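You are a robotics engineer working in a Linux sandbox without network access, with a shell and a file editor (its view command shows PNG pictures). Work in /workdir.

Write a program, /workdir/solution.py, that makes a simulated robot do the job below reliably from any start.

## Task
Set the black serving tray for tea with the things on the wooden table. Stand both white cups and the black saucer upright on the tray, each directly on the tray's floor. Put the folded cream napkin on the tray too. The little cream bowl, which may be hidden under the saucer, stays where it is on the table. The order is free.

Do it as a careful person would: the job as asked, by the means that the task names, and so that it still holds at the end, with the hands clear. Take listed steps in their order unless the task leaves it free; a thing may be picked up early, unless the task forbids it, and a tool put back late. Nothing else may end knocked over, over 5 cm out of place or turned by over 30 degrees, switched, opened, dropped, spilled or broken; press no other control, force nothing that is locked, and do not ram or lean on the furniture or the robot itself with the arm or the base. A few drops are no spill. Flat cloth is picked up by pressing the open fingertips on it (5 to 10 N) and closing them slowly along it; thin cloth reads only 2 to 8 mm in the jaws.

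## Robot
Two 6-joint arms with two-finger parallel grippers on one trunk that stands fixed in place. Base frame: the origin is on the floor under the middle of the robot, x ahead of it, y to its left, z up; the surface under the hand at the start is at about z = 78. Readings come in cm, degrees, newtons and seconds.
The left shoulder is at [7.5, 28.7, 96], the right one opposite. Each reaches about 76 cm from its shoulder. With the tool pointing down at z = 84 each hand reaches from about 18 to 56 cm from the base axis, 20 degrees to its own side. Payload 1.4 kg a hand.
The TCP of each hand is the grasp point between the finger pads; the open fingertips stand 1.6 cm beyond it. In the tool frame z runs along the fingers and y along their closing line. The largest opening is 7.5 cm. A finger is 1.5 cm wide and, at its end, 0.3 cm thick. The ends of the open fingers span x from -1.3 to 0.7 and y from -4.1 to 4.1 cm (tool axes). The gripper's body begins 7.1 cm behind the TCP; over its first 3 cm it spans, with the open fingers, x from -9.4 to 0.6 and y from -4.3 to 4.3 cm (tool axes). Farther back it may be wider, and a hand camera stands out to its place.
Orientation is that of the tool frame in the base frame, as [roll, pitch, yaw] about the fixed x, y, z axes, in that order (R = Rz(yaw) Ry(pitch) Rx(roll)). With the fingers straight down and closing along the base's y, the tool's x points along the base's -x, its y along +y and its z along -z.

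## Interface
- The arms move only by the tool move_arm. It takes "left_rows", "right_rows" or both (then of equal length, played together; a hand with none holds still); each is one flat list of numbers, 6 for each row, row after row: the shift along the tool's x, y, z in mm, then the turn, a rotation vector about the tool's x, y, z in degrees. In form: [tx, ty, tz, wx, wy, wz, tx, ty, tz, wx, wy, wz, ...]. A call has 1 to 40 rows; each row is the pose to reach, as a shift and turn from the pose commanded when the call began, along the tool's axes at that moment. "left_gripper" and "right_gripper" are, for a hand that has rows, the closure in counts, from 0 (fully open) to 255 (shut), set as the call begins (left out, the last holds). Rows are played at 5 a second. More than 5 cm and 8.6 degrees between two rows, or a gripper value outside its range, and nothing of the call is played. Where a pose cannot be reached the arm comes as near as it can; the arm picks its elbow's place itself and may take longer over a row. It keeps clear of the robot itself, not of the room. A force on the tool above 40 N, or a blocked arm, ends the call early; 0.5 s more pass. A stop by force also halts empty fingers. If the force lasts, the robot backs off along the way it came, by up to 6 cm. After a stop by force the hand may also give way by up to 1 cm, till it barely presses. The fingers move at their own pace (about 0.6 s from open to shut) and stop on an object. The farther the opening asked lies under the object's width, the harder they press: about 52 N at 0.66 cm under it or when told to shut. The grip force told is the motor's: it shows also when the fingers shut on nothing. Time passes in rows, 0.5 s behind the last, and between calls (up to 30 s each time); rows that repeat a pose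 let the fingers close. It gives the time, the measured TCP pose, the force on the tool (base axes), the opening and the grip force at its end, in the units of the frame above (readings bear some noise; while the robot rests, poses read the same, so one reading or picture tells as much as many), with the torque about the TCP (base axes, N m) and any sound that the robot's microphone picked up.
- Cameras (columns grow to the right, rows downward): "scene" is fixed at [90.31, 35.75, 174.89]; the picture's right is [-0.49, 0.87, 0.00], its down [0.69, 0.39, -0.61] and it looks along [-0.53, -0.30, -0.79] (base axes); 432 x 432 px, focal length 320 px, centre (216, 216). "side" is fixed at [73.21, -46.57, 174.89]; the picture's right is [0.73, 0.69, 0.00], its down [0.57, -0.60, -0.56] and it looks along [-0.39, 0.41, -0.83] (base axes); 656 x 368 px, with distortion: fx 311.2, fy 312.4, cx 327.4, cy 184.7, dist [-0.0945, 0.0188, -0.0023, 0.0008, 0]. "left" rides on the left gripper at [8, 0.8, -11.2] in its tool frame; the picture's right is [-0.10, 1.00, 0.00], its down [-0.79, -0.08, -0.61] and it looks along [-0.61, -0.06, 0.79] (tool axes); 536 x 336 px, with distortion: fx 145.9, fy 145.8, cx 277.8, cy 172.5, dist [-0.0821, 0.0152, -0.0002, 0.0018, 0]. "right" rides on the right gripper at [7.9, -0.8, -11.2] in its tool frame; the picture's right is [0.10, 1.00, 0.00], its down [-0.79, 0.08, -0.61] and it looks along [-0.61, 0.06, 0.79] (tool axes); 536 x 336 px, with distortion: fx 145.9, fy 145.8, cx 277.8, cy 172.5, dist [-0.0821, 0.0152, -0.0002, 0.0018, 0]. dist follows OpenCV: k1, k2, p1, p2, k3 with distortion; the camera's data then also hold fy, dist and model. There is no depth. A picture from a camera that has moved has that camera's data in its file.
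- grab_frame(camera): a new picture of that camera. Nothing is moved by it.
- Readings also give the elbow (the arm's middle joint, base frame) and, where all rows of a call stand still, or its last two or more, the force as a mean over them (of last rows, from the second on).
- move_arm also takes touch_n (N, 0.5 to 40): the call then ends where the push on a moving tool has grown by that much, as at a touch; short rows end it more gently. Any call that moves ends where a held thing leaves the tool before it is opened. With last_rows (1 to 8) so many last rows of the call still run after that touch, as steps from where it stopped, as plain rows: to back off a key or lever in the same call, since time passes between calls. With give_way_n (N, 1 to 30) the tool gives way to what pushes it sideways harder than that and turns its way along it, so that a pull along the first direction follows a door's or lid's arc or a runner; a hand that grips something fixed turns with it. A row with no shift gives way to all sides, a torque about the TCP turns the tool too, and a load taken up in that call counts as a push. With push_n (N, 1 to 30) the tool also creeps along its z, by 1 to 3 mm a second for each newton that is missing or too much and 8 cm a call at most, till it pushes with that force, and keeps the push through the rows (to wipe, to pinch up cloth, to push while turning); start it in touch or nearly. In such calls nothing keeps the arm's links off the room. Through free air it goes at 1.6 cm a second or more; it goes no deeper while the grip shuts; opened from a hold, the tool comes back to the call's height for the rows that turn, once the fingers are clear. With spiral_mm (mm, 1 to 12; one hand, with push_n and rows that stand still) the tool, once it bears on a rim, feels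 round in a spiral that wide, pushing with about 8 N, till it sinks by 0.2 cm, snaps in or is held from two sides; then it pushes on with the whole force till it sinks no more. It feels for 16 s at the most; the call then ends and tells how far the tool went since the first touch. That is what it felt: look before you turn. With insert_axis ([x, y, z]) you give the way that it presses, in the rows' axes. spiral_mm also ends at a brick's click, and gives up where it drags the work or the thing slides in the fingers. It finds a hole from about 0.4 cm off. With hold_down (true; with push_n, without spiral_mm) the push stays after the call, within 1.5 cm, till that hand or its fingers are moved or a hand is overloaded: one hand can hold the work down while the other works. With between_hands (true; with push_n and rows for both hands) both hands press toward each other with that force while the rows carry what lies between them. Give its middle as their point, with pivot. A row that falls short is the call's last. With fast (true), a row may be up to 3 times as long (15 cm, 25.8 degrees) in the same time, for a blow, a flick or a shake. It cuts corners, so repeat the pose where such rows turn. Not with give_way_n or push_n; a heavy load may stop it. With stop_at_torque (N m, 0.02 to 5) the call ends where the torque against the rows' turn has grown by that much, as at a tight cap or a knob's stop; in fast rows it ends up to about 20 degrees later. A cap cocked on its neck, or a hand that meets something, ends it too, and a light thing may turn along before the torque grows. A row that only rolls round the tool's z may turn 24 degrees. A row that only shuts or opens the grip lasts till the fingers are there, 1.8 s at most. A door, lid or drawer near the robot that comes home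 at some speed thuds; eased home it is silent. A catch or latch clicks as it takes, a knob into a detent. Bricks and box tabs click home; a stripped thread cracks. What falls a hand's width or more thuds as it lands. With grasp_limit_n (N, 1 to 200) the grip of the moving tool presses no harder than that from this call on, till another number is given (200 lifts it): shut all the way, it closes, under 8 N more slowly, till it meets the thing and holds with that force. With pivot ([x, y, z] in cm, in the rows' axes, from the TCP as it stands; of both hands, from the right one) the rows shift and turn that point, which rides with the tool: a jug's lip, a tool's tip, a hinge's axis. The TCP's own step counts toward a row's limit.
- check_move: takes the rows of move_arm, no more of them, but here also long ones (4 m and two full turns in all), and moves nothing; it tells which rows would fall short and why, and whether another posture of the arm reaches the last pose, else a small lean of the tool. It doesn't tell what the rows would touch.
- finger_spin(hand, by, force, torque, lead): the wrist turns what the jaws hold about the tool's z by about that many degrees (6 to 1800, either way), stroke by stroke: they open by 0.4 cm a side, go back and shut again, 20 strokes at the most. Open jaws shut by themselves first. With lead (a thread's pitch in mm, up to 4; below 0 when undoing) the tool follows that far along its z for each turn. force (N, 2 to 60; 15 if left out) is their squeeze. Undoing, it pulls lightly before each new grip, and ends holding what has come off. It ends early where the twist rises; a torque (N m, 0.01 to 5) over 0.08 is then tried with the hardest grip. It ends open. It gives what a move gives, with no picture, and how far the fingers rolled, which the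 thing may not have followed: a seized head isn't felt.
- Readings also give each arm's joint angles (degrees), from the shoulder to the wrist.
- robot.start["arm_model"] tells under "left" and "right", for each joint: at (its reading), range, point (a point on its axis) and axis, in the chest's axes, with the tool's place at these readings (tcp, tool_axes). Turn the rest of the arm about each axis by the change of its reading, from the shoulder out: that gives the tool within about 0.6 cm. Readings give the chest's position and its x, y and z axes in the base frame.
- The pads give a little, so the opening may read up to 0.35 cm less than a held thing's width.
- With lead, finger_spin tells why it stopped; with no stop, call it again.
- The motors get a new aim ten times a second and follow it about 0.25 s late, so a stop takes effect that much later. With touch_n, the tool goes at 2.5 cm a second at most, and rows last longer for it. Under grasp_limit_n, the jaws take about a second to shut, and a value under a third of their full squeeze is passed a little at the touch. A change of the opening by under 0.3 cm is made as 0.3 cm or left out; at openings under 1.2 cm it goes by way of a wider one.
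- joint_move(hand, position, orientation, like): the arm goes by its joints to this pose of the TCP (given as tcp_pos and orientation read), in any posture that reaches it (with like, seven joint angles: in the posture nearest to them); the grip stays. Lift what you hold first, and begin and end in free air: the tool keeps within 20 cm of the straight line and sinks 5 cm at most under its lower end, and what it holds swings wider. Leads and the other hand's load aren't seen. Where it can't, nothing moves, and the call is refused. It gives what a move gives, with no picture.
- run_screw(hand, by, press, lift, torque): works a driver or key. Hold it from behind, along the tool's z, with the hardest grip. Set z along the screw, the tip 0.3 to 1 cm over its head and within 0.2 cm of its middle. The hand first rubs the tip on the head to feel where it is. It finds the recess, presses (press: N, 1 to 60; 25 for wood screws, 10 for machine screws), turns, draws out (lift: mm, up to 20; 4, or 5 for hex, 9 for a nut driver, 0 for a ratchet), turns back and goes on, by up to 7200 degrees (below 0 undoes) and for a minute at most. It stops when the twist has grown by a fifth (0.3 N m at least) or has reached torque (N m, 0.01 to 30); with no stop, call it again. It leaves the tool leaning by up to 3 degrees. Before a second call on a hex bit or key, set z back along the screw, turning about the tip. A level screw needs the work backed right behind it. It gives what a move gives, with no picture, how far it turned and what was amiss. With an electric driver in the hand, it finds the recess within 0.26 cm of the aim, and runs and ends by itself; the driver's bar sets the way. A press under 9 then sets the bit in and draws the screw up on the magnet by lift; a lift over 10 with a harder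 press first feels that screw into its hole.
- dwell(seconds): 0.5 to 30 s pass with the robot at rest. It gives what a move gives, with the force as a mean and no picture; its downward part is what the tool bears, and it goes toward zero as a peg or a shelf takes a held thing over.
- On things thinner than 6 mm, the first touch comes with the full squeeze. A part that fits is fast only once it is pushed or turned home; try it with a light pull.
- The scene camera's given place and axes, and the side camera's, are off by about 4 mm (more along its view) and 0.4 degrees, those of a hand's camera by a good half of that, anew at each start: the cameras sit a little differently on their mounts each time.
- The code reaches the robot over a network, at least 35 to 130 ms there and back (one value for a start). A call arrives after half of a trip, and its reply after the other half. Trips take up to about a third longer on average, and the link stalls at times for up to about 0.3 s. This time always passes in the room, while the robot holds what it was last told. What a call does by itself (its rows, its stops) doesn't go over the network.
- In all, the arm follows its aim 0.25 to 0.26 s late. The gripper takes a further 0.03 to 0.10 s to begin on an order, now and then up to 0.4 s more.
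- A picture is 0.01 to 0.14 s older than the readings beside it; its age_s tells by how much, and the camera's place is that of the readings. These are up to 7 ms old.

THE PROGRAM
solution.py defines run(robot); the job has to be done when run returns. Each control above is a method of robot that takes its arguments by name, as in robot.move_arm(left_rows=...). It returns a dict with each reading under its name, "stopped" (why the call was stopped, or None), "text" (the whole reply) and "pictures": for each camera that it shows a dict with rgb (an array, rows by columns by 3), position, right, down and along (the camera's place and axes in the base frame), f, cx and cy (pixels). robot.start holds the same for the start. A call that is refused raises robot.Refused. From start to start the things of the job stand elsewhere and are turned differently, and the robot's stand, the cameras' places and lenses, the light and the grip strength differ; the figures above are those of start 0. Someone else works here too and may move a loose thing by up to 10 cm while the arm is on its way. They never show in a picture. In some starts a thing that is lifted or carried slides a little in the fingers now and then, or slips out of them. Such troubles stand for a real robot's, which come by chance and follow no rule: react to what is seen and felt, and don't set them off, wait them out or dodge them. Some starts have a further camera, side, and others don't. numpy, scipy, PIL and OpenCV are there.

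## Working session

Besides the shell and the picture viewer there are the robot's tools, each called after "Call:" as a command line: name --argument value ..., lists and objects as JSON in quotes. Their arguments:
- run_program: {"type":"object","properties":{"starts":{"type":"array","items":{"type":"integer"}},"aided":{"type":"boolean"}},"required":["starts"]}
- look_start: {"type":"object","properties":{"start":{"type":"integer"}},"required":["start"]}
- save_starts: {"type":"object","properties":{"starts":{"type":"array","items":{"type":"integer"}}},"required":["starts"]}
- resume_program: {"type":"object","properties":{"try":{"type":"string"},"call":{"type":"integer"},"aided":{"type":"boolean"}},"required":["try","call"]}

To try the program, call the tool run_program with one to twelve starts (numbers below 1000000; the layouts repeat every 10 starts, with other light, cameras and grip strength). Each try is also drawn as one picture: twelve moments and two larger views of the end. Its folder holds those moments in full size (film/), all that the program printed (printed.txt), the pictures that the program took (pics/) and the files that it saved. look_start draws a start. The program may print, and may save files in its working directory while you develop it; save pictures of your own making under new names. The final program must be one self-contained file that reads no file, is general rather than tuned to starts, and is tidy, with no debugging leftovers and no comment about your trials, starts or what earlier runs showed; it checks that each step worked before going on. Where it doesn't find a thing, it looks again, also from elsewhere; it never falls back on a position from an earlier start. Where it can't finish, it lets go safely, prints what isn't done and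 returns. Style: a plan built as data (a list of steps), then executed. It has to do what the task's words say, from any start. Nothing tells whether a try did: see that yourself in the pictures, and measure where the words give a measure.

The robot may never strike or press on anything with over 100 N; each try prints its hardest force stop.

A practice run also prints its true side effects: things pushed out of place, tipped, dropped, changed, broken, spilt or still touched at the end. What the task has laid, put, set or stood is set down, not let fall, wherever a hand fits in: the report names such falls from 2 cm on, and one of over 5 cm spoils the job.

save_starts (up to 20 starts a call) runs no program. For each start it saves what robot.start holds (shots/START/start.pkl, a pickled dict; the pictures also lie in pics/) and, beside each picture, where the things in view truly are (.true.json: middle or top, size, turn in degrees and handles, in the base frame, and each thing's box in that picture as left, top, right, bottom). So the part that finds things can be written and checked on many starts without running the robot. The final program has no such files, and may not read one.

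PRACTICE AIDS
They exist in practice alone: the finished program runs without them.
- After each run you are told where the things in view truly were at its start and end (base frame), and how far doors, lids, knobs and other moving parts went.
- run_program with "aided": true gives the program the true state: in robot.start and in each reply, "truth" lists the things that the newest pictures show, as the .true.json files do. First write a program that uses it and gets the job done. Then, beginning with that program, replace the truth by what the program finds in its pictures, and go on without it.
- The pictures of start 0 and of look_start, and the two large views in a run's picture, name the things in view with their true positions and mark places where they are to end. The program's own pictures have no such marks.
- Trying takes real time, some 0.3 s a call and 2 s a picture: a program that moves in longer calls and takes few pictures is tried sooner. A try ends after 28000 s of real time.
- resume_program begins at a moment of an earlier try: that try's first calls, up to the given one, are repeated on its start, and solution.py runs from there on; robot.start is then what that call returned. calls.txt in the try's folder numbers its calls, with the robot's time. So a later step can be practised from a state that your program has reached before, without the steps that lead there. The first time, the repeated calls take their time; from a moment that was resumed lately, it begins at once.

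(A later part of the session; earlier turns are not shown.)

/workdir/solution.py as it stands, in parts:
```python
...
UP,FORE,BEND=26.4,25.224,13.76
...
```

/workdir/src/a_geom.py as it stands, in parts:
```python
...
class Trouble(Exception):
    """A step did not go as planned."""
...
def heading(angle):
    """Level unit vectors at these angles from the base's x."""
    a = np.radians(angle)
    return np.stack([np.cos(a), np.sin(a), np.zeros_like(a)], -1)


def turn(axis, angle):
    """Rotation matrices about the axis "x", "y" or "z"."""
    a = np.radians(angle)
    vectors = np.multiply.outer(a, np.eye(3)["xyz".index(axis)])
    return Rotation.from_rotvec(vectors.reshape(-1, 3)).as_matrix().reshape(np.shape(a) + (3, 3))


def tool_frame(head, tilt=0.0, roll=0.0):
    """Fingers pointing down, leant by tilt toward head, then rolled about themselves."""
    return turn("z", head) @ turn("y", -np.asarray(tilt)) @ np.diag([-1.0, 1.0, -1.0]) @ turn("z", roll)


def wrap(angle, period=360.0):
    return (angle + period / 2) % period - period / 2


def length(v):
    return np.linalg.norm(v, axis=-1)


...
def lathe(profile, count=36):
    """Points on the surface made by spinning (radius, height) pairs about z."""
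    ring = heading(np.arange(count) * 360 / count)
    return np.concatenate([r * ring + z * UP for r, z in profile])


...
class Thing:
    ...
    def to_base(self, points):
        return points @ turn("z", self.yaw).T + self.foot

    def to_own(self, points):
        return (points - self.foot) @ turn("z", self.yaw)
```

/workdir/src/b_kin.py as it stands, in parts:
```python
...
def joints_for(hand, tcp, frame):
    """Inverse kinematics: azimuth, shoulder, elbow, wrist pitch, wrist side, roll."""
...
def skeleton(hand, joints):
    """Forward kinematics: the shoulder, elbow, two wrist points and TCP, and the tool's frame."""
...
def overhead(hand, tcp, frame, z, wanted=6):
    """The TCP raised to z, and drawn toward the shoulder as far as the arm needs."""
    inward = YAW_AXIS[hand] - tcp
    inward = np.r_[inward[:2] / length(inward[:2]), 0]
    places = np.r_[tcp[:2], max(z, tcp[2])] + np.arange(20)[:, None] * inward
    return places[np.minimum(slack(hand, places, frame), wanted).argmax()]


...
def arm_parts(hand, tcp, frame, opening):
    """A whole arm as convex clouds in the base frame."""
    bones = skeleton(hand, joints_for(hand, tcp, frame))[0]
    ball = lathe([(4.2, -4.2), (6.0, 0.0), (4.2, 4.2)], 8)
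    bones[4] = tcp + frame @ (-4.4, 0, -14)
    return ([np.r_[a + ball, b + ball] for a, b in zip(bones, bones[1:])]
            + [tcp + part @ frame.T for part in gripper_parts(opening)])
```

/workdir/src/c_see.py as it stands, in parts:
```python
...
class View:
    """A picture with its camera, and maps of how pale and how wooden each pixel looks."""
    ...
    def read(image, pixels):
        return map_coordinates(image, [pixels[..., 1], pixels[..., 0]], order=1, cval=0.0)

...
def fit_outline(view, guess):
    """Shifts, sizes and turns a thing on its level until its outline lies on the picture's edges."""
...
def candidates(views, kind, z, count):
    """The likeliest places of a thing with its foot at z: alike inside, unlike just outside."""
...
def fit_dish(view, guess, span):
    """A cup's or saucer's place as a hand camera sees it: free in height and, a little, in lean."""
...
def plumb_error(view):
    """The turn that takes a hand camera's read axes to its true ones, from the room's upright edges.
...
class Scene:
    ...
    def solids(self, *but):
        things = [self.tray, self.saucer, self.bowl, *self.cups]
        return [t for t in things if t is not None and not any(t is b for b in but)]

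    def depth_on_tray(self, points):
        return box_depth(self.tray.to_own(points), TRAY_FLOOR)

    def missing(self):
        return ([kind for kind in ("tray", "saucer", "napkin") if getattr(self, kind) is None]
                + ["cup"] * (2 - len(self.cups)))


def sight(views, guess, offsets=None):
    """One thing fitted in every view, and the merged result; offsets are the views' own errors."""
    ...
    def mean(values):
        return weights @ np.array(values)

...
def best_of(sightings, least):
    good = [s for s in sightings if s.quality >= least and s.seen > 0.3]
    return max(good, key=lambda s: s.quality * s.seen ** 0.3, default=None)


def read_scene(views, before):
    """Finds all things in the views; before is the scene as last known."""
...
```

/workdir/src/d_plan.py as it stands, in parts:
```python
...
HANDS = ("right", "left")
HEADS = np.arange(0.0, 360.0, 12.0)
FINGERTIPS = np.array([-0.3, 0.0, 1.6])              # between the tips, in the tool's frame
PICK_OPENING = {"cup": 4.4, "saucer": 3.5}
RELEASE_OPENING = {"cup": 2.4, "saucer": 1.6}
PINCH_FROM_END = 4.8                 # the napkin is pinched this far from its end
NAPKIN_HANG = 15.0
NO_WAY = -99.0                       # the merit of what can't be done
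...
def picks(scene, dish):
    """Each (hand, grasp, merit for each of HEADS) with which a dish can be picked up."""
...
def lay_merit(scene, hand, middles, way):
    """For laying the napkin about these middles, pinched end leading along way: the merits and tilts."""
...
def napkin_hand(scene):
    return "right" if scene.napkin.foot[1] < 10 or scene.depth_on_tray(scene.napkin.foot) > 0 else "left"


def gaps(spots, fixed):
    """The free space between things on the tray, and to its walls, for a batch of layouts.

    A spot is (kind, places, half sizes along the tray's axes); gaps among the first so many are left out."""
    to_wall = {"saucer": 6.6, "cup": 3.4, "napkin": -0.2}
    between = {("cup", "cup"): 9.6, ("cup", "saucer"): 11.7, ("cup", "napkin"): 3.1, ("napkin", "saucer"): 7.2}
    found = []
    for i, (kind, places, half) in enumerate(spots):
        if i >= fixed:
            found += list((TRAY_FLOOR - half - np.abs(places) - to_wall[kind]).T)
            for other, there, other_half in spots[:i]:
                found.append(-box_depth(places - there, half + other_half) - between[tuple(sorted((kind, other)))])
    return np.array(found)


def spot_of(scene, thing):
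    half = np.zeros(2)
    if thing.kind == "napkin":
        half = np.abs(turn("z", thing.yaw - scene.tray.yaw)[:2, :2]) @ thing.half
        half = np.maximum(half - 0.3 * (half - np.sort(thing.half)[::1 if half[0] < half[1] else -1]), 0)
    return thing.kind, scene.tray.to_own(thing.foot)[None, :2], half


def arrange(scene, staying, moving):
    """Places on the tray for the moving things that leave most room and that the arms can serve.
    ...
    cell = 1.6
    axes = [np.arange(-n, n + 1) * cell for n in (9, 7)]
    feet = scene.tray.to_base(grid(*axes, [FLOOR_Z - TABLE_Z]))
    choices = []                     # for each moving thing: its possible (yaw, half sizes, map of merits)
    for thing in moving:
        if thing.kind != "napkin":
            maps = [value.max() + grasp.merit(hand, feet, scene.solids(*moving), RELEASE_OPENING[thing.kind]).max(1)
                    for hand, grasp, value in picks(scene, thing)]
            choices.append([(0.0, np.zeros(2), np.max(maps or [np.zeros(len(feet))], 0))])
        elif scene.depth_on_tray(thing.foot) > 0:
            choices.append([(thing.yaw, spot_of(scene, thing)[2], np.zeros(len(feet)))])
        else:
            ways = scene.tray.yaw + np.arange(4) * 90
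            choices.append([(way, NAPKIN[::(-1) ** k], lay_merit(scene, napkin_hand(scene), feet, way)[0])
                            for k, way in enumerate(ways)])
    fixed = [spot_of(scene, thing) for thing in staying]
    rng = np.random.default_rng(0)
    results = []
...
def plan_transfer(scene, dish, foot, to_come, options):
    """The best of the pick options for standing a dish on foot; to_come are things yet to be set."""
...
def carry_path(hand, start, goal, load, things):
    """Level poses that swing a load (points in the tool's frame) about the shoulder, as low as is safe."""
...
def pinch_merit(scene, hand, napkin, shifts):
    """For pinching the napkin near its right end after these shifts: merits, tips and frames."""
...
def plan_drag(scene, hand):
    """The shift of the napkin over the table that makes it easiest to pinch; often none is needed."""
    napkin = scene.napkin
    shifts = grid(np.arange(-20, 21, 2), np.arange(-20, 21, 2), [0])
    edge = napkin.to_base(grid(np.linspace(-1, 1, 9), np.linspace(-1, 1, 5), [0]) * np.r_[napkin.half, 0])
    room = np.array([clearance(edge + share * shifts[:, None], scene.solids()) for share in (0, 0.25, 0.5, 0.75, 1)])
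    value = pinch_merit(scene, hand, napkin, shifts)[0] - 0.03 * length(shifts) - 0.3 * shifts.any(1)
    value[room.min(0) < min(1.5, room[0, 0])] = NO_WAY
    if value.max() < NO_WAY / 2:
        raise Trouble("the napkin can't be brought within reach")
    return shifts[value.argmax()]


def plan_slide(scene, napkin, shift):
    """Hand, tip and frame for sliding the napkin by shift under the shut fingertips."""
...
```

View /workdir/pics/m1.png

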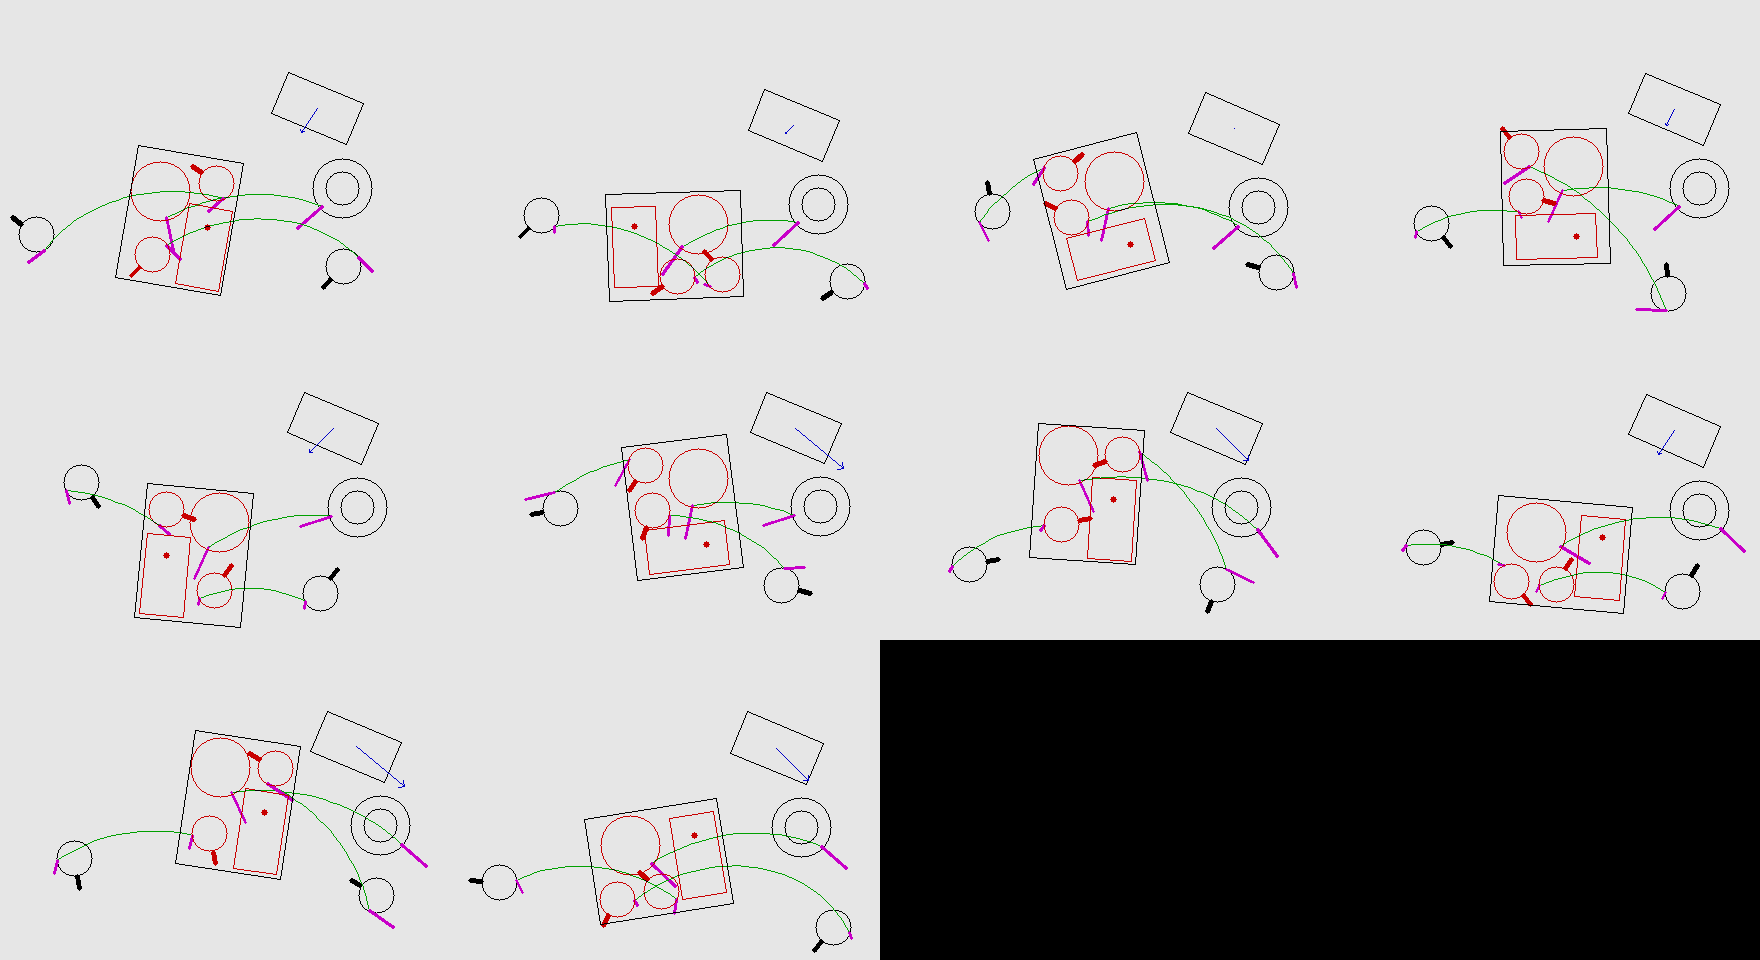

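```bash
cd /workdir/src; python3 - <<'EOF'
s=open('d_plan.py').read()
s=s.replace('''            choices.append([(0.0, np.zeros(2), np.max(maps or [np.zeros(len(feet))], 0))])
''','''            way = 0.003 * length(feet - thing.foot) ** 2 * (thing.kind == "cup")
            choices.append([(0.0, np.zeros(2), np.max(maps or [np.zeros(len(feet))], 0) - way + np.min(way))])
''')
s=s.replace('"napkin": -0.2}','"napkin": -0.6}')
s=s.replace("- 0.03 * length(shifts) - 0.3","- 0.08 * length(shifts) - 0.2")
open('d_plan.py','w').write(s)
EOF
cat > e_arm.py <<'EOF'


# ---------------------------------------------------------------- moving

JOINT_LAG = np.array([0.2, 0.65, 0.5, 0.25, 0.2, 0.2])       # degrees by which friction holds a joint back
JOINT_STIFFNESS = np.array([80, 80, 80, 10, 10, 10.0])       # N m per radian
TRAVEL_Z = 92.0


def steps_between(start, goal, step):
    """Poses along the straight line from start to goal, the goal included."""
    (tcp0, frame0), (tcp1, frame1) = start, goal
    spin = Rotation.from_matrix(frame0.T @ frame1).as_rotvec()
    count = int(max(length(tcp1 - tcp0) / step, np.degrees(length(spin)) / 4.5)) + 1
    return [(tcp0 + share * (tcp1 - tcp0), frame0 @ Rotation.from_rotvec(share * spin).as_matrix())
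            for share in np.arange(1, count + 1) / count]


class Arm:
    """One arm, moved with an allowance for the friction in its joints."""

    def __init__(self, robot, hand):
        self.robot, self.hand, self.reply = robot, hand, robot.start
        self.drag = np.zeros(6)      # the way each joint went last, -1..1

    def reading(self, name):
        return np.array(self.reply[f"{self.hand}_{name}"])

    @property
    def tcp(self):
        return self.reading("tcp_pos")

    @property
    def frame(self):
        return Rotation.from_euler("xyz", self.reading("orientation"), degrees=True).as_matrix()

    @property
    def joints(self):
        return joints_for(self.hand, self.tcp, self.frame)

    def parts(self):
        return arm_parts(self.hand, self.tcp, self.frame, self.reading("width"))

    def send(self, rows, opening=None, **options):
        options[f"{self.hand}_rows"] = [float(v) for v in np.ravel(rows)]
        if opening is not None:
            options[f"{self.hand}_gripper"] = int(round(255 * (1 - opening / 7.5)))
        self.reply = self.robot.move_arm(**options)
        if self.reply["stopped"]:
            raise Trouble(f"the {self.hand} arm stopped: {self.reply['stopped']}")

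    def rows(self, commanded, aims):
        """The rows that lead from the commanded joint angles through the aims."""
        bones0, frame0 = skeleton(self.hand, commanded)
        return [np.r_[10 * (bones[-1] - bones0[-1]) @ frame0, Rotation.from_matrix(frame0.T @ frame).as_rotvec(degrees=True)]
                for bones, frame in (skeleton(self.hand, aim) for aim in aims)]

    def follow(self, poses, opening=None):
        for first in range(0, len(poses), 40):
            joints, aims = self.joints, []
            commanded = joints + JOINT_LAG * self.drag
            for pose in poses[first:first + 40]:
                joints, before = joints_for(self.hand, *pose), joints
                self.drag = np.clip(self.drag + (joints - before) / 0.5, -1, 1)
                aims.append(joints + JOINT_LAG * self.drag)
            self.send(self.rows(commanded, aims), opening)
        if length(self.tcp - poses[-1][0]) > 4:
            raise Trouble(f"the {self.hand} arm fell short")

    def move(self, tcp, frame=None, step=2.0, opening=None, within=None):
        """Goes in a straight line; with within, once more if it ends farther off than that."""
        goal = (tcp, self.frame if frame is None else frame)
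        self.follow(steps_between((self.tcp, self.frame), goal, step) + [goal], opening)
        if within and length(self.tcp - tcp) > within:
            self.follow([goal] * 2)

    def rise(self, z, step=2.0):
        if self.tcp[2] < z - 1:
            self.move(overhead(self.hand, self.tcp, self.frame, z), step=step)

    def swing(self, tcp, frame, opening=None):
        """Goes by the joints, never dipping below the line between the two heights."""
        start, goal = self.joints, joints_for(self.hand, tcp, frame)
        poses, last = [], (self.tcp, self.frame)
        for share in np.linspace(0, 1, int(np.abs(goal - start).max() / 3.5) + 2)[1:]:
            bones, turned = skeleton(self.hand, start + share * (goal - start))
            place = overhead(self.hand, bones[-1], turned, self.tcp[2] + share * (tcp[2] - self.tcp[2]), 0)
            poses += steps_between(last, (place, turned), 3.0)
            last = poses[-1]
        self.follow(poses, opening)

    def travel(self, tcp, frame, opening=None):
        """Goes to a pose by way of a height that clears everything on the table."""
        self.rise(TRAVEL_Z)
        self.swing(overhead(self.hand, tcp, frame, TRAVEL_Z), frame, opening)
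        if length(self.tcp - tcp) > 1:
            self.move(tcp, frame)

    def park(self):
        azimuth = 50 if self.hand == "left" else -50
        tcp = YAW_AXIS[self.hand] + 21 * heading(azimuth) + 2 * UP
        if length(self.tcp - tcp) > 3:
            self.travel(tcp, tool_frame(azimuth, 8))

    def grip(self, opening, rows=4, force=200):
        self.send(np.zeros((rows, 6)), opening, grasp_limit_n=force)

    def touch_down(self, rows=12):
        """Sinks straight down until the hand, or what it holds, bears on something."""
        self.send(np.zeros((rows, 6)), push_n=3, insert_axis=[float(v) for v in -UP @ self.frame])

    def press(self, force):
        """Presses down by so much more, without the soft arm sliding the tips sideways."""
        joints = self.joints
        lever = [(skeleton(self.hand, joints + d)[0][-1, 2] - self.tcp[2]) / np.radians(0.1) / 100 for d in 0.1 * np.eye(6)]
        change = np.degrees(-force * np.array(lever) / JOINT_STIFFNESS)
        self.send(self.rows(joints, [joints + min(k / 3, 1) * change for k in range(1, 7)]))

    def press_until(self, force, tries):
        for _ in range(tries):
            if self.reading("force")[2] >= force:
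                break
            self.press(2.5)

    def look(self, trust=1.0):
        picture = self.robot.grab_frame(camera=self.hand)["pictures"][self.hand]
        return View(picture, self.parts()[-5:-1], trust)

    def look_level(self, trust=1.0):
        """A view whose camera is set right by the plumb line, and the turn that this took."""
        view = self.look(trust)
        error = plumb_error(view)
        if error is not None:
            view.axes, view.place = error @ view.axes, self.tcp + error @ (view.place - self.tcp)
        return view, error
EOF
cat > f_job.py <<'EOF'


# ---------------------------------------------------------------- the job

GRIP_FORCE = {"cup": 35, "saucer": 40}
WALL = {"cup": (0.3, 1.3), "saucer": (0.15, 1.2)}            # openings that tell of a held dish
LOOKOUTS = [("right", -12), ("right", 25), ("left", -25), ("left", 5)]


class Job:
    def __init__(self, robot):
        self.robot = robot
        self.arms = {hand: Arm(robot, hand) for hand in HANDS}
        self.cameras = [name for name in ("scene", "side") if name in robot.start["pictures"]]
        self.scene = Scene()
        self.errors = []             # where the hands found things, less where the fixed cameras did

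    # ---- looking

    def fixed_views(self, held=()):
        """New pictures of the fixed cameras, moved by their error as the hands have found it."""
        in_the_way = [part for arm in self.arms.values() for part in arm.parts()] + list(held)
        views = [View(self.robot.grab_frame(camera=name)["pictures"][name], in_the_way) for name in self.cameras]
        for view in views:
            view.place = view.place + self.camera_error()
        return views

    def camera_error(self):
        return np.sum(self.errors, 0) / (len(self.errors) + 0.7)

    def survey(self):
        """Reads the scene with the arms out of the way; looks from the hands too if something is missing."""
        for arm in self.arms.values():
            arm.park()
        scene = read_scene(self.fixed_views(), self.scene)
        if scene.missing():
            views = []
            for hand, azimuth in LOOKOUTS:
                arm = self.arms[hand]
                arm.travel(YAW_AXIS[hand] + 36 * heading(azimuth) + 12 * UP, tool_frame(azimuth, 32))
                views.append(arm.look_level(trust=0.1)[0])
                arm.park()
            scene = read_scene(self.fixed_views() + views, self.scene)
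        self.scene = scene

    def find_again(self, arm, dish, span):
        found = fit_dish(arm.look(), dish, span)
        if found.quality < 0.5 or found.seen < 0.35:
            raise Trouble(f"the {dish.kind} is not where it was")
        return found.thing

    def check_napkin(self, arm):
        """Looks from the hand whether the napkin still lies there; returns the hand's error in lean."""
        napkin = self.scene.napkin
        view, error = arm.look_level()
        found = fit_outline(view, napkin)
        if found.quality < 0.4 or length(found.thing.foot - napkin.foot) > 3.0:
            again = best_of([sight(self.fixed_views(), napkin)], 0.5)
            if again is None or length(again.thing.foot - napkin.foot) > 1.5:
                raise Trouble("the napkin is not where it was")
        return error

    def follow_tray(self, held):
        """Looks whether the tray has been moved, and moves what is on it along in the scene."""
        scene, views = self.scene, self.fixed_views([held])
        guesses = [scene.tray] + candidates(views, "tray", TABLE_Z, 1)
        found = best_of([sight(views, guess) for guess in guesses], 0.42)
        if found is None:
            return False
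        tray = replace(found.thing, yaw=scene.tray.yaw + wrap(found.thing.yaw - scene.tray.yaw, 180))
        if length(tray.foot - scene.tray.foot) < 1.8 and abs(tray.yaw - scene.tray.yaw) < 5:
            return False
        for thing in self.on_tray():
            thing.foot = tray.to_base(scene.tray.to_own(thing.foot))
            thing.yaw += tray.yaw - scene.tray.yaw
        scene.tray = tray
        return True

    # ---- what is done

    def on_tray(self):
        scene = self.scene
        return [t for t in (scene.saucer, scene.napkin, *scene.cups) if t and scene.depth_on_tray(t.foot) > 0]

    def stands_well(self, thing):
        """Whether a thing is on the tray's floor, clear of its walls and of the other things."""
        scene = self.scene
        if thing is None or scene.depth_on_tray(thing.foot) <= 0:
            return False
        others = [t for t in self.on_tray() if t is not thing and thing.kind == "cup"]
        spots = [spot_of(scene, t) for t in others + [thing]]
        return gaps(spots, len(others)).min() > -0.9

    def saucer_done(self):
        return self.stands_well(self.scene.saucer)

    def napkin_done(self):
        return self.stands_well(self.scene.napkin)

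    def cups_done(self, count):
        return sum(self.stands_well(cup) for cup in self.scene.cups) >= count

    def layout(self, thing):
        """The place for a thing, and the places left for those that come after it."""
        scene = self.scene
        things = [t for t in (scene.saucer, scene.napkin, *scene.cups) if t and t is not thing]
        staying = [t for t in things if self.stands_well(t)]
        places, _ = arrange(scene, staying, [thing] + [t for t in things if not self.stands_well(t)])
        return places[0], places[1:]

    # ---- cups and saucer

    def set_saucer(self):
        self.set_dish(self.scene.saucer)

    def set_cup(self):
        waiting = [cup for cup in self.scene.cups if not self.stands_well(cup)]
        if not waiting:
            raise Trouble("a cup is not to be seen")
        self.set_dish(max(waiting, key=lambda cup: self.scene.depth_on_tray(cup.foot) > 0))

    def set_dish(self, dish):
        if dish is None:
            raise Trouble("the saucer is not to be seen")
        place, to_come = self.layout(dish)
        plan = plan_transfer(self.scene, dish, place.foot, to_come, picks(self.scene, dish))
        arm, grasp = self.arms[plan.hand], plan.grasp
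        self.pick_dish(arm, dish, grasp, plan.pick_head)
        tcp, frame = grasp.pose(dish.foot, plan.pick_head)
        load = (SHAPES[dish.kind] + dish.foot - tcp) @ frame
        if dish.kind == "cup":
            load = np.r_[load, (dish.to_base(HANDLE - 0.5 * UP) - tcp) @ frame]
        for _ in range(3):
            goal = grasp.pose(place.foot, plan.place_head)
            path = carry_path(arm.hand, (tcp, frame), goal, load, self.scene.solids(dish))
            if length((arm.tcp - path[0][0])[2:]) > 0.5:
                arm.move(*path[0], step=0.8)
            self.check_hold(arm, dish.kind)
            arm.follow(path[1:] + path[-1:])
            self.check_hold(arm, dish.kind)
            tcp, frame = path[-1]
            if not self.follow_tray(arm.tcp + load @ arm.frame.T):
                break
            place, to_come = self.layout(dish)
            held = [(arm.hand, grasp, np.where(HEADS == plan.pick_head, 0, NO_WAY))]
            plan = plan_transfer(self.scene, dish, place.foot, to_come, held)
        self.release_dish(arm, grasp, place.foot, plan.place_head)
        dish.foot = place.foot

    def pick_dish(self, arm, dish, grasp, head):
        back = turn("z", head) @ grasp.back
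        tcp, frame = grasp.pose(dish.foot, head)
        arm.travel(overhead(arm.hand, tcp + back, frame, tcp[2] + 8), frame, PICK_OPENING[dish.kind])
        found = self.find_again(arm, dish, 3.5)
        for _ in range(3):
            tcp = grasp.pose(np.r_[found.foot[:2], (found.foot[2] + dish.foot[2]) / 2], head)[0]
            arm.move(tcp + back, frame)
            found = self.find_again(arm, found, 1.4)
            off = grasp.pose(found.foot, head)[0] + back - arm.tcp
            if length(off[:2]) < 1.3:
                break
        error = (found.foot - dish.foot) * (1, 1, 0)
        if length(error) < 2.2:
            self.correct_scene(error)
        dish.foot = found.foot
        arm.move(grasp.pose(dish.foot, head)[0], frame, step=0.8, within=0.6)
        arm.grip(0, rows=8, force=GRIP_FORCE[dish.kind])
        self.check_hold(arm, dish.kind)

    def correct_scene(self, error):
        before = self.camera_error()
        self.errors.append(before + error)
        scene = self.scene
        for thing in [scene.napkin, *scene.solids()]:
            if thing is not None:
                thing.foot = thing.foot + self.camera_error() - before

    @staticmethod
    def check_hold(arm, kind):
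        least, most = WALL[kind]
        if not least < arm.reading("width") < most:
            raise Trouble(f"the {kind} is not in the fingers")

    @staticmethod
    def release_dish(arm, grasp, foot, head):
        tcp, frame = grasp.pose(foot, head)
        arm.move(tcp + 2.0 * UP, frame, step=0.8, within=0.45)
        arm.touch_down()
        arm.grip(RELEASE_OPENING[grasp.kind], rows=6)
        arm.move(arm.tcp + turn("z", head) @ grasp.back, frame, step=0.7)

    # ---- the napkin

    def slide_napkin(self, shift):
        hand, tip, frame = plan_slide(self.scene, self.scene.napkin, shift)
        arm = self.arms[hand]
        tcp = tip - frame @ FINGERTIPS
        arm.travel(overhead(hand, tcp, frame, tcp[2] + 8), frame, opening=0)
        self.check_napkin(arm)
        arm.move(tcp + 1.5 * UP, frame, step=1.0)
        arm.touch_down()
        arm.move(arm.tcp + shift, step=0.5)
        arm.move(overhead(hand, arm.tcp, frame, arm.tcp[2] + 4), frame, step=0.7)

    def set_napkin(self):
        scene, napkin = self.scene, self.scene.napkin
        if napkin is None:
            raise Trouble("the napkin is not to be seen")
        if scene.depth_on_tray(napkin.foot) > 0:
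            self.slide_napkin(self.layout(napkin)[0].foot - napkin.foot)
            return
        arm = self.arms[napkin_hand(scene)]
        shift = plan_drag(scene, arm.hand)
        if shift.any():
            self.slide_napkin(shift)
            return
        place = self.layout(napkin)[0]
        self.pinch_napkin(arm)
        self.lay_napkin(arm, place)

    def pinch_napkin(self, arm):
        _, tips, frames = pinch_merit(self.scene, arm.hand, self.scene.napkin, np.zeros((1, 3)))
        wanted = frame = frames[0]
        tcp = tips[0] - wanted @ FINGERTIPS
        arm.travel(overhead(arm.hand, tcp, frame, tcp[2] + 8), frame, opening=7.5)
        errors = [self.check_napkin(arm)]
        for height in (2.5, 0):
            known = [error for error in errors if error is not None]
            frame = known[-1].T @ wanted if known else wanted
            arm.move(tcp + height * UP, frame, step=0.8)
            if height:
                errors.append(arm.look_level()[1])
        arm.press_until(7.0, tries=7)
        for opening in (6.0, 4.5, 3.0, 1.5):
            arm.grip(opening, rows=2)
        arm.grip(0, rows=6)
        arm.press(-6)
        if arm.reading("width") < 0.15:
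            raise Trouble("the fingers caught no cloth")
        tail = heading(np.degrees(np.arctan2(wanted[1, 1], wanted[0, 1])))
        arm.move(overhead(arm.hand, tcp + 3 * tail, wanted, tcp[2] + 7, 12), wanted, step=0.7)
        arm.move(overhead(arm.hand, tcp + 8 * tail, wanted, TABLE_Z + NAPKIN_HANG + 4.5, 12), wanted, step=1.0)
        if arm.reading("width") < 0.1:
            raise Trouble("the napkin slipped out")

    def lay_napkin(self, arm, place):
        for _ in range(3):
            way = heading(place.yaw)
            wanted = tool_frame(place.yaw + 90, lay_merit(self.scene, arm.hand, place.foot[None], place.yaw)[1][0])
            tcp = place.foot + (NAPKIN[0] - PINCH_FROM_END) * way - wanted @ FINGERTIPS
            arm.swing(overhead(arm.hand, tcp - 14.5 * way, wanted, TABLE_Z + NAPKIN_HANG + 4.5, 0), wanted)
            if not self.follow_tray(arm.tcp + lathe([(6, 0), (6, -NAPKIN_HANG)], 8)):
                break
            place = self.layout(self.scene.napkin)[0]
        error = arm.look_level()[1]
        frame = wanted if error is None else error.T @ wanted
        poses, last = [], (arm.tcp, arm.frame)
        for back, height in ((14, 14), (9, 8.5), (4, 4), (0, 1.4), (0, 0.5)):
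            poses += steps_between(last, (tcp - back * way + height * UP, frame), 0.9)
            last = poses[-1]
        arm.follow(poses + [last] * 2)
        arm.press_until(3.0, tries=3)
        for opening in (2.0, 4.0, 6.0, 7.5):
            arm.grip(opening, rows=3)
        arm.press(-4)
        arm.move(overhead(arm.hand, arm.tcp, frame, arm.tcp[2] + 5), frame, step=0.7)

    def let_go(self):
        """Sets down whatever a hand still holds, and opens it."""
        for arm in self.arms.values():
            if arm.reading("finger_force") > 3:
                if arm.reading("width") > 0.1:
                    arm.touch_down(rows=30)
                arm.grip(2.4)


@dataclass
class Step:
    words: str
    act: object
    done: object
    tries: int


PLAN = [
    Step("stand the saucer on the tray", Job.set_saucer, Job.saucer_done, tries=5),
    Step("lay the napkin on the tray", Job.set_napkin, Job.napkin_done, tries=10),
    Step("stand the first cup on the tray", Job.set_cup, lambda job: job.cups_done(1), tries=5),
    Step("stand the second cup on the tray", Job.set_cup, lambda job: job.cups_done(2), tries=5),
]


def run(robot):
    job = Job(robot)
    tries_left = {step.words: step.tries for step in PLAN}
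    while True:
        job.survey()
        undone = [step for step in PLAN if job.scene.tray is None or not step.done(job)]
        step = next((step for step in undone if tries_left[step.words]), None)
        if step is None:
            break
        tries_left[step.words] -= 1
        try:
            if job.scene.tray is None:
                raise Trouble("the tray is not to be seen")
            step.act(job)
        except Trouble as trouble:
            print(f"Trying to {step.words}: {trouble}.")
            job.let_go()
    for step in undone:
        print(f"Not done: {step.words}.")
    if not undone:
        print("The tray is set.")
EOF
cat > z_debug.py <<'EOF'


# ======== development hooks
import pickle as _pk, inspect as _in, time as _tm
np.set_printoptions(precision=1, suppress=True, linewidth=170)
_LOG = []; _S = {'n': 0, 'truth': {}}
def _who():
    return '<'.join([f.function for f in _in.stack()[2:9] if f.function not in ('send', 'follow', '_run', 'run', 'w', '<listcomp>') and not f.function.startswith('_')][:2])
def _true(name):
    t = _S['truth'].get(name)
    if not t: return None
    if name == 'napkin': return np.r_[np.mean(t['corners'], 0)[:2], t['top_z'], t['lies_open'] * 100]
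    p = np.array(t['centre'], float)
    if 'cup' in name: p = p - 1.35 * heading(t['yaw'])
    if t['tilt'] == 0: p[2] = t['foot_top_z'][0]
    else: p[2] -= t['size'][2] / 2
    return np.r_[p, t['yaw'], t['tilt']]
class _Spy:
    def __init__(s, robot): s.r = robot; s.start = robot.start; s.Refused = robot.Refused; s.note(robot.start, True)
    def note(s, r, quiet=False):
        old = {n: _true(n) for n in _S['truth']}
        for t in r.get('truth') or []: _S['truth'][t['name']] = t
        out = ''
        for n in ('saucer', 'large cup', 'small cup', 'napkin', 'serving tray', 'tasting bowl'):
            a, b = old.get(n), _true(n)
            if b is not None and a is not None and (np.abs(a - b)[:3].max() > 0.25 or abs(a[-1] - b[-1]) > 1.5): out += f' [{n} {b}]'
        return out
    def move_arm(s, **k):
        r = s.r.move_arm(**k); _S['n'] += 1; h = 'left' if 'left_rows' in k else 'right'
        extra = [l[:110] for l in r['text'].split('\n') if 'reach' in l or 'sound' in l or 'stop' in l]
        print(_S['n'], h[0], _who(), 't%.0f' % r['time'], np.array(r[h + '_tcp_pos']), 'el%.0f' % r[h + '_joint angles'][3], 'Fz', r[h + '_force'][2], 'w', r[h + '_width'], s.note(r), *extra)
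        _LOG.append(('move', _S['n'], {k: v for k, v in r.items() if k != 'text'})); return r
    def grab_frame(s, **k):
        r = s.r.grab_frame(**k); _S['n'] += 1; o = s.note(r)
        if o: print(_S['n'], 'pic', o)
        _LOG.append(('pic', _S['n'], k['camera'], r['pictures'][k['camera']], dict(_S['truth']), _who())); return r
    def __getattr__(s, n): return getattr(s.r, n)
def _err(th):
    names = {'cup': ['large cup', 'small cup'], 'tray': ['serving tray'], 'bowl': ['tasting bowl']}.get(th.kind, [th.kind])
    ts = [t for t in map(_true, names) if t is not None]
    if not ts: return ''
    t = min(ts, key=lambda t: length(t[:2] - th.foot[:2]))
    return 'e%s' % (th.foot - t[:3])[:2 if th.kind == 'napkin' else 3] + (' y%.0f' % wrap(th.yaw - t[3], 360 if th.kind == 'cup' else 180) if th.kind in ('cup', 'tray') else '')
def _wrap(name, after):
    f = globals()[name]
    def w(*a, **k):
        r = f(*a, **k); after(r, *a); return r
    globals()[name] = w
_wrap('read_scene', lambda r, *a: print(_S['n'], 'SCENE', *['%s%s %s' % (t.kind, t.foot, _err(t)) + (' h%s y%.0f' % (t.half, t.yaw) if t.kind == 'napkin' else '') for t in (r.tray, r.saucer, r.napkin, r.bowl, *r.cups) if t], sep=' | '))
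def _fd(r, v, g, span):
    print('   ', _S['n'], 'DISH', r.thing.foot, _err(r.thing), 'q%.2f s%.2f' % (r.quality, r.seen)); _LOG.append(('dish', _S['n'], g.kind, g.foot.copy(), r.thing.foot.copy()))
_wrap('fit_dish', _fd)
_wrap('plumb_error', lambda r, *a: print('   ', _S['n'], 'PLUMB', None if r is None else Rotation.from_matrix(r).as_rotvec(degrees=True)[:2]))
_wrap('arrange', lambda r, *a: print('    ARRANGE', *['%s%s' % (t.kind, t.foot[:2]) + ('y%.0f' % t.yaw if t.kind == 'napkin' else '') for t in r[0]], 'gap %.1f' % r[1]))
_wrap('plan_transfer', lambda r, *a: print('    TRANSFER', r.hand, 'tilt %.0f' % np.degrees(np.arccos(-r.grasp.frame[2, 2])), r.grasp.offset, r.pick_head, r.place_head))
_wrap('plan_drag', lambda r, *a: print('    DRAG', r))
_run = run
def run(robot):
    try: _run(_Spy(robot))
    finally: _pk.dump(_LOG, open('log.pkl', 'wb'))
EOF
cat > /workdir/dev/mk.sh <<'EOF'
#!/bin/bash
# mk.sh [clean]
cd /workdir/src
if [ "$1" = clean ]; then cat [a-y]_*.py > ../solution.py; else cat [a-z]_*.py > ../solution.py; fi
python3 -c "import ast;ast.parse(open('/workdir/solution.py').read())"; python3 -m pyflakes ../solution.py 2>/dev/null; wc -l ../solution.py
EOF
chmod +x /workdir/dev/mk.sh; /workdir/dev/mk.sh; cd ../dev; python3 t4.py | cut -c1-250
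```

```text
1312 ../solution.py
0 [] t 1.2 | saucer gap 0.9 t1.9 r tilt 57 sl 21 36 h 5.0 sl 21| napkin gap 0.9 t1.9 drag [-6.  4.] m4.1 tilt 35 lay m3.9 t35 slide t40| cup gap 2.0 t1.7 r tilt 9 sl 37 35 h 4.5 sl 27| cup gap 3.5 t1.1 l tilt 9 sl 41 21 h 4.5 sl 25
1 [] t 1.2 | saucer gap 1.7 t1.9 r tilt 57 sl 20 18 h 5.0 sl 18| napkin gap 1.7 t2.0 drag [-2.  2.] m4.3 tilt 35 lay m3.9 t25 slide t25| cup gap 1.7 t1.7 r tilt 9 sl 20 39 h 4.5 sl 20| cup gap 1.8 t1.0 l tilt 21 sl 30 51 h 4.5 sl 23
2 [] t 1.3 | saucer gap 1.2 t1.6 r tilt 57 sl 18 28 h 5.0 sl 19| napkin gap 1.3 t1.7 drag [0. 0.] m4.0 tilt 35 lay m3.9 t25| cup gap 1.9 t1.5 r tilt 9 sl 26 30 h 4.5 sl 21| cup gap 1.9 t0.8 l tilt 9 sl 45 25 h 4.5 sl 18
3 [] t 1.2 | saucer gap 1.3 t1.2 r tilt 57 sl 28 25 h 5.0 sl 25| napkin gap 1.2 t1.3 drag [-4.  2.] m4.0 tilt 35 lay m3.9 t25 slide t40| cup gap 1.8 t1.1 r tilt 9 sl 16 34 h 4.5 sl 16| cup gap 1.8 t0.7 l tilt 48 sl 33 20 h 4.5 sl 16
4 [] t 1.3 | saucer gap 1.2 t2.2 r tilt 57 sl 18 19 h 5.0 sl 18| napkin gap 1.3 t2.2 drag [-6.  6.] m4.3 tilt 35 lay m3.9 t25 slide t40| cup gap 1.9 t2.0 r tilt 9 sl 22 25 h 4.5 sl 18| cup gap 1.9 t1.0 l tilt 21 sl 26 32 h 4.5 sl 21
5 [] t 1.3 | saucer gap 1.3 t1.5 r tilt 57 sl 18 26 h 5.0 sl 18| napkin gap 1.3 t1.5 drag [-4.  2.] m3.9 tilt 35 lay m3.2 t35 slide t40| cup gap 1.9 t1.3 r tilt 9 sl 16 34 h 4.5 sl 21| cup gap 1.9 t0.5 l tilt 40 sl 42 25 h 4.5 sl 20
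6 [] t 1.2 | saucer gap 0.9 t1.3 r tilt 57 sl 24 18 h 5.0 sl 18| napkin gap 1.2 t1.3 drag [-4.  2.] m4.0 tilt 35 lay m3.9 t35 slide t40| cup gap 1.6 t1.0 r tilt 48 sl 23 21 h 4.5 sl 16| cup gap 4.0 t0.6 l tilt 9 sl 41 31 h 4.5 sl 24
7 [] t 1.2 | saucer gap 1.7 t1.8 r tilt 57 sl 18 23 h 5.0 sl 18| napkin gap 1.7 t2.0 drag [-6.  4.] m4.1 tilt 30 lay m3.9 t25 slide t40| cup gap 1.7 t1.9 r tilt 9 sl 20 29 h 4.5 sl 22| cup gap 1.8 t1.0 l tilt 21 sl 28 33 h 4.5 sl 28
8 [] t 1.4 | saucer gap 1.0 t1.0 r tilt 57 sl 18 23 h 5.0 sl 18| napkin gap 1.4 t0.9 drag [-8. -6.] m4.0 tilt 30 lay m3.9 t35 slide t40| cup gap 2.0 t0.8 r tilt 48 sl 14 26 h 5.0 sl 14| cup gap 4.1 t0.3 l tilt 21 sl 47 34 h 4.5 sl 29
9 [] t 1.4 | saucer gap 1.7 t1.8 r tilt 57 sl 19 24 h 5.0 sl 19| napkin gap 1.7 t1.9 drag [-4.  2.] m4.0 tilt 35 lay m3.9 t25 slide t40| cup gap 1.7 t1.7 r tilt 9 sl 28 42 h 4.5 sl 33| cup gap 1.8 t1.0 l tilt 21 sl 20 23 h 4.5 sl 20
```

Call:
run_program --starts '[2]' --aided true

```text
start 2: the program crashed; ended at 4 s after 1 calls; force stops 0; side effects: none; picture: runs/015_start2/film.png
truly, at the start (base frame, cm): saucer middle [48.0, -40.0, 82.1], turned -90.0 degrees; tray top [47.1, -0.5, 78.3], turned 14.0 degrees; small cup middle [48.3, 26.9, 81.1], turned 13.0 degrees; large cup middle [32.7, -42.9, 81.4], turned 74.0 degrees; napkin middle [67.9, -33.9, 78.2], its own corners [[66.5, -22.8, 78.1], [67.8, -23.4, 78.4], [66.4, -23.3, 78.2], [68.6, -22.9, 78.2]], 27% lying open; serving tray middle [47.1, -0.5, 79.2], turned 14.0 degrees; tasting bowl middle [48.0, -40.0, 79.5], turned -90.0 degrees
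truly, at the end (base frame, cm): saucer middle [48.0, -40.0, 82.1], turned -90.0 degrees; tray top [47.1, -0.5, 78.3], turned 14.0 degrees; small cup middle [48.3, 26.9, 81.1], turned 13.0 degrees; large cup middle [32.7, -42.9, 81.4], turned 74.0 degrees; napkin middle [67.9, -33.9, 78.2], its own corners [[66.5, -22.8, 78.1], [67.8, -23.4, 78.4], [66.4, -23.3, 78.2], [68.6, -22.9, 78.2]], 27% lying open; serving tray middle [47.1, -0.5, 79.2], turned 14.0 degrees; tasting bowl middle [48.0, -40.0, 79.5], turned -90.0 degrees
Traceback (most recent call last):
  File "solution.py", line 1311, in run
    try: _run(_Spy(robot))
         ~~~~^^^^^^^^^^^^^
  File "solution.py", line 1236, in run
    job.survey()
    ~~~~~~~~~~^^
  File "solution.py", line 973, in survey
    arm.park()
    ~~~~~~~~^^
  File "solution.py", line 907, in park
    self.travel(tcp, tool_frame(azimuth, 8))
    ~~~~~~~~~~~^^^^^^^^^^^^^^^^^^^^^^^^^^^^^
  File "solution.py", line 899, in travel
    self.swing(overhead(self.hand, tcp, frame, TRAVEL_Z), frame, opening)
    ~~~~~~~~~~^^^^^^^^^^^^^^^^^^^^^^^^^^^^^^^^^^^^^^^^^^^^^^^^^^^^^^^^^^^
  File "solution.py", line 894, in swing
    self.follow(poses, opening)
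    ~~~~~~~~~~~^^^^^^^^^^^^^^^^
  File "solution.py", line 870, in follow
    self.send(self.rows(commanded, aims), opening)
    ~~~~~~~~~^^^^^^^^^^^^^^^^^^^^^^^^^^^^^^^^^^^^^
  File "solution.py", line 852, in send
    self.reply = self.robot.move_arm(**options)
                 ~~~~~~~~~~~~~~~~~~~^^^^^^^^^^^
  File "solution.py", line 1283, in move_arm
    print(_S['n'], h[0], _who(), 't%.0f' % r['time'], np.array(r[h + '_tcp_pos']), 'el%.0f' % r[h + '_joint angles'][3], 'Fz', r[h + '_force'][2], 'w', r[h + '_width'], s.note(r), *extra)
                                                                                                                                                                         ~~~~~~^^^
  File "solution.py", line 1273, in note
    old = {n: _true(n) for n in _S['truth']}
              ~~~~~^^^
  File "solution.py", line 1265, in _true
    p = np.array(t['centre'], float)
                 ~^^^^^^^^^^
KeyError: 'centre'
```

```bash
cd /workdir/src; sed -i "s/    if not t: return None/    if not t or 'centre' not in t: return None/; s/old = {n: _true(n) for n in _S\['truth'\]}/old = {n: _true(n) for n in ('saucer', 'large cup', 'small cup', 'napkin', 'serving tray', 'tasting bowl')}/" z_debug.py; wc -l *.py; ../dev/mk.sh
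```

```text
  121 a_geom.py
   80 b_kin.py
  333 c_see.py
  270 d_plan.py
  135 e_arm.py
  313 f_job.py
   60 z_debug.py
 1312 total
1312 ../solution.py
```

Call:
run_program --starts '[2]' --aided true

```text
start 2: the program ran to its end; ended at 286 s after 118 calls; force stops 0; side effects: none; picture: runs/016_start2/film.png
truly, at the start (base frame, cm): saucer middle [48.0, -40.0, 82.1], turned -90.0 degrees; tray top [47.1, -0.5, 78.3], turned 14.0 degrees; small cup middle [48.3, 26.9, 81.1], turned 13.0 degrees; large cup middle [32.7, -42.9, 81.4], turned 74.0 degrees; napkin middle [67.9, -33.9, 78.2], its own corners [[66.5, -22.8, 78.1], [67.8, -23.4, 78.4], [66.4, -23.3, 78.2], [68.6, -22.9, 78.2]], 27% lying open; serving tray middle [47.1, -0.5, 79.2], turned 14.0 degrees; tasting bowl middle [48.0, -40.0, 79.5], turned -90.0 degrees
truly, at the end (base frame, cm): saucer middle [55.9, -3.5, 79.4], turned -54.0 degrees; tray top [47.1, -0.5, 78.3], turned 14.0 degrees; small cup middle [56.5, 9.5, 81.4], turned -49.0 degrees; large cup middle [41.6, -8.8, 81.7], turned 72.0 degrees; napkin middle [41.4, 4.4, 78.8], its own corners [[36.1, -5.0, 78.4], [33.9, -2.7, 78.7], [35.6, -3.8, 78.6], [34.7, -3.6, 78.5]], 25% lying open; teaspoon middle [16.5, 61.5, 86.7], turned -4.0 degrees; teaspoon middle [17.0, 66.2, 86.7], turned 3.0 degrees; tasting bowl middle [48.0, -40.0, 79.5], turned -90.0 degrees; sugar bowl lid middle [49.5, 63.5, 93.6], turned -90.0 degrees; sugar bowl middle [49.5, 63.5, 89.2], turned -90.0 degrees
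6 [51.7 10.4 85.2] el65 Fz -0.5 w 0.67  [small cup [ 55.3  10.6  80.1 -49.    4. ]]
92 l touch_down<release_dish t228 [52.2 10.2 83.2] el68 Fz 2.7 w 0.67  [small cup [ 55.8  10.3  78.3 -49.    3. ]]
93 l grip<release_dish t230 [52.2 10.2 83.2] el68 Fz 0.7 w 2.37  [small cup [ 55.6  10.5  78.3 -49.    0. ]]
94 l move<release_dish t233 [52.3 10.1 87.8] el58 Fz -1.8 w 2.37 
95 l move<rise t234 [52.4 10.  92.9] el47 Fz -1.5 w 2.37 
96 l swing<travel t243 [21.1 46.3 98.4] el111 Fz 3.3 w 2.37 
97 l swing<travel t244 [19.7 46.  98. ] el114 Fz 0.9 w 2.37 
99 | SCENE | tray[47.7 -1.1 78. ] e[ 0.6 -0.6  0. ] y1 | saucer[57.  -3.5 78.3] e[ 1.1 -0.   0. ] | napkin[41.1  3.8 78.3] e[-0.4 -0.5] h[9.  5.8] y29 | bowl[ 48.4 -40.5  78. ] e[ 0.4 -0.5  0. ] | cup[ 32.4 -44.8  78. ] e[ 0.1 -0.6 -0. ] y1 | cup[56.2 10.  78.3] e[ 0.5 -0.6  0. ] y-1
    ARRANGE cup[ 41. -10.] gap 3.0
    TRANSFER right tilt 9 [-0.3 -4.3  5.3] 60.0 60.0
100 r swing<travel t251 [ 35.5 -47.2  92. ] el92 Fz -1.0 w 4.39 
    101 DISH [ 32.5 -44.8  79.1] e[ 0.1 -0.6  1.1] y1 q0.80 s0.91
102 r move<pick_dish t252 [ 36.1 -47.3  88.9] el96 Fz 0.9 w 4.39 
    103 DISH [ 32.4 -44.8  79. ] e[ 0.1 -0.6  1. ] y1 q0.79 s0.88
104 r move<pick_dish t255 [ 36.1 -47.1  84. ] el103 Fz 1.1 w 4.39 
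105 r grip<pick_dish t258 [ 35.9 -47.   83.8] el103 Fz 1.3 w 0.62  [large cup [ 32.6 -44.3  78.   73.    0. ]]
106 r move<set_dish t260 [ 36.4 -47.5  87. ] el98 Fz -4.0 w 0.62  [large cup [ 33.4 -44.8  81.   72.    2. ]]
107 r set_dish<set_cup t265 [ 44.6 -12.3  87.1] el71 Fz -1.2 w 0.62  [large cup [41.4 -9.8 81.  72.   2. ]]
110 r move<release_dish t266 [ 44.2 -12.5  85.3] el75 Fz -0.4 w 0.62  [large cup [ 41.  -10.   79.2  72.    2. ]]
111 r touch_down<release_dish t269 [ 44.3 -12.5  84.3] el76 Fz 2.5 w 0.62  [large cup [ 41.1 -10.   78.3  72.    2. ]]
112 r grip<release_dish t272 [ 44.3 -12.5  84.3] el76 Fz -0.1 w 2.42  [large cup [ 41.2 -10.1  78.3  72.    0. ]]
113 r move<release_dish t275 [ 44.4 -12.5  89.2] el69 Fz -2.6 w 2.42 
114 r move<rise t276 [ 44.4 -12.5  92.1] el63 Fz -1.4 w 2.42 
115 r swing<travel t284 [ 22.7 -45.8  98.1] el110 Fz 2.5 w 2.42 
116 r swing<travel t286 [ 19.4 -46.2  97.9] el114 Fz -1.0 w 2.42 
118 | SCENE | tray[47.7 -1.1 78. ] e[ 0.6 -0.6  0. ] y0 | saucer[57.1 -3.6 78.3] e[ 1.2 -0.1  0. ] | napkin[41.   4.2 78.3] e[-0.5 -0.2] h[9.  5.4] y24 | bowl[ 48.4 -40.6  78. ] e[ 0.4 -0.6  0. ] | cup[ 41.5 -10.5  78.3] e[ 0.3 -0.4  0. ] y-2 | cup[56.2  9.9 78.3] e[ 0.6 -0.6  0. ] y-1
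The tray is set.
```

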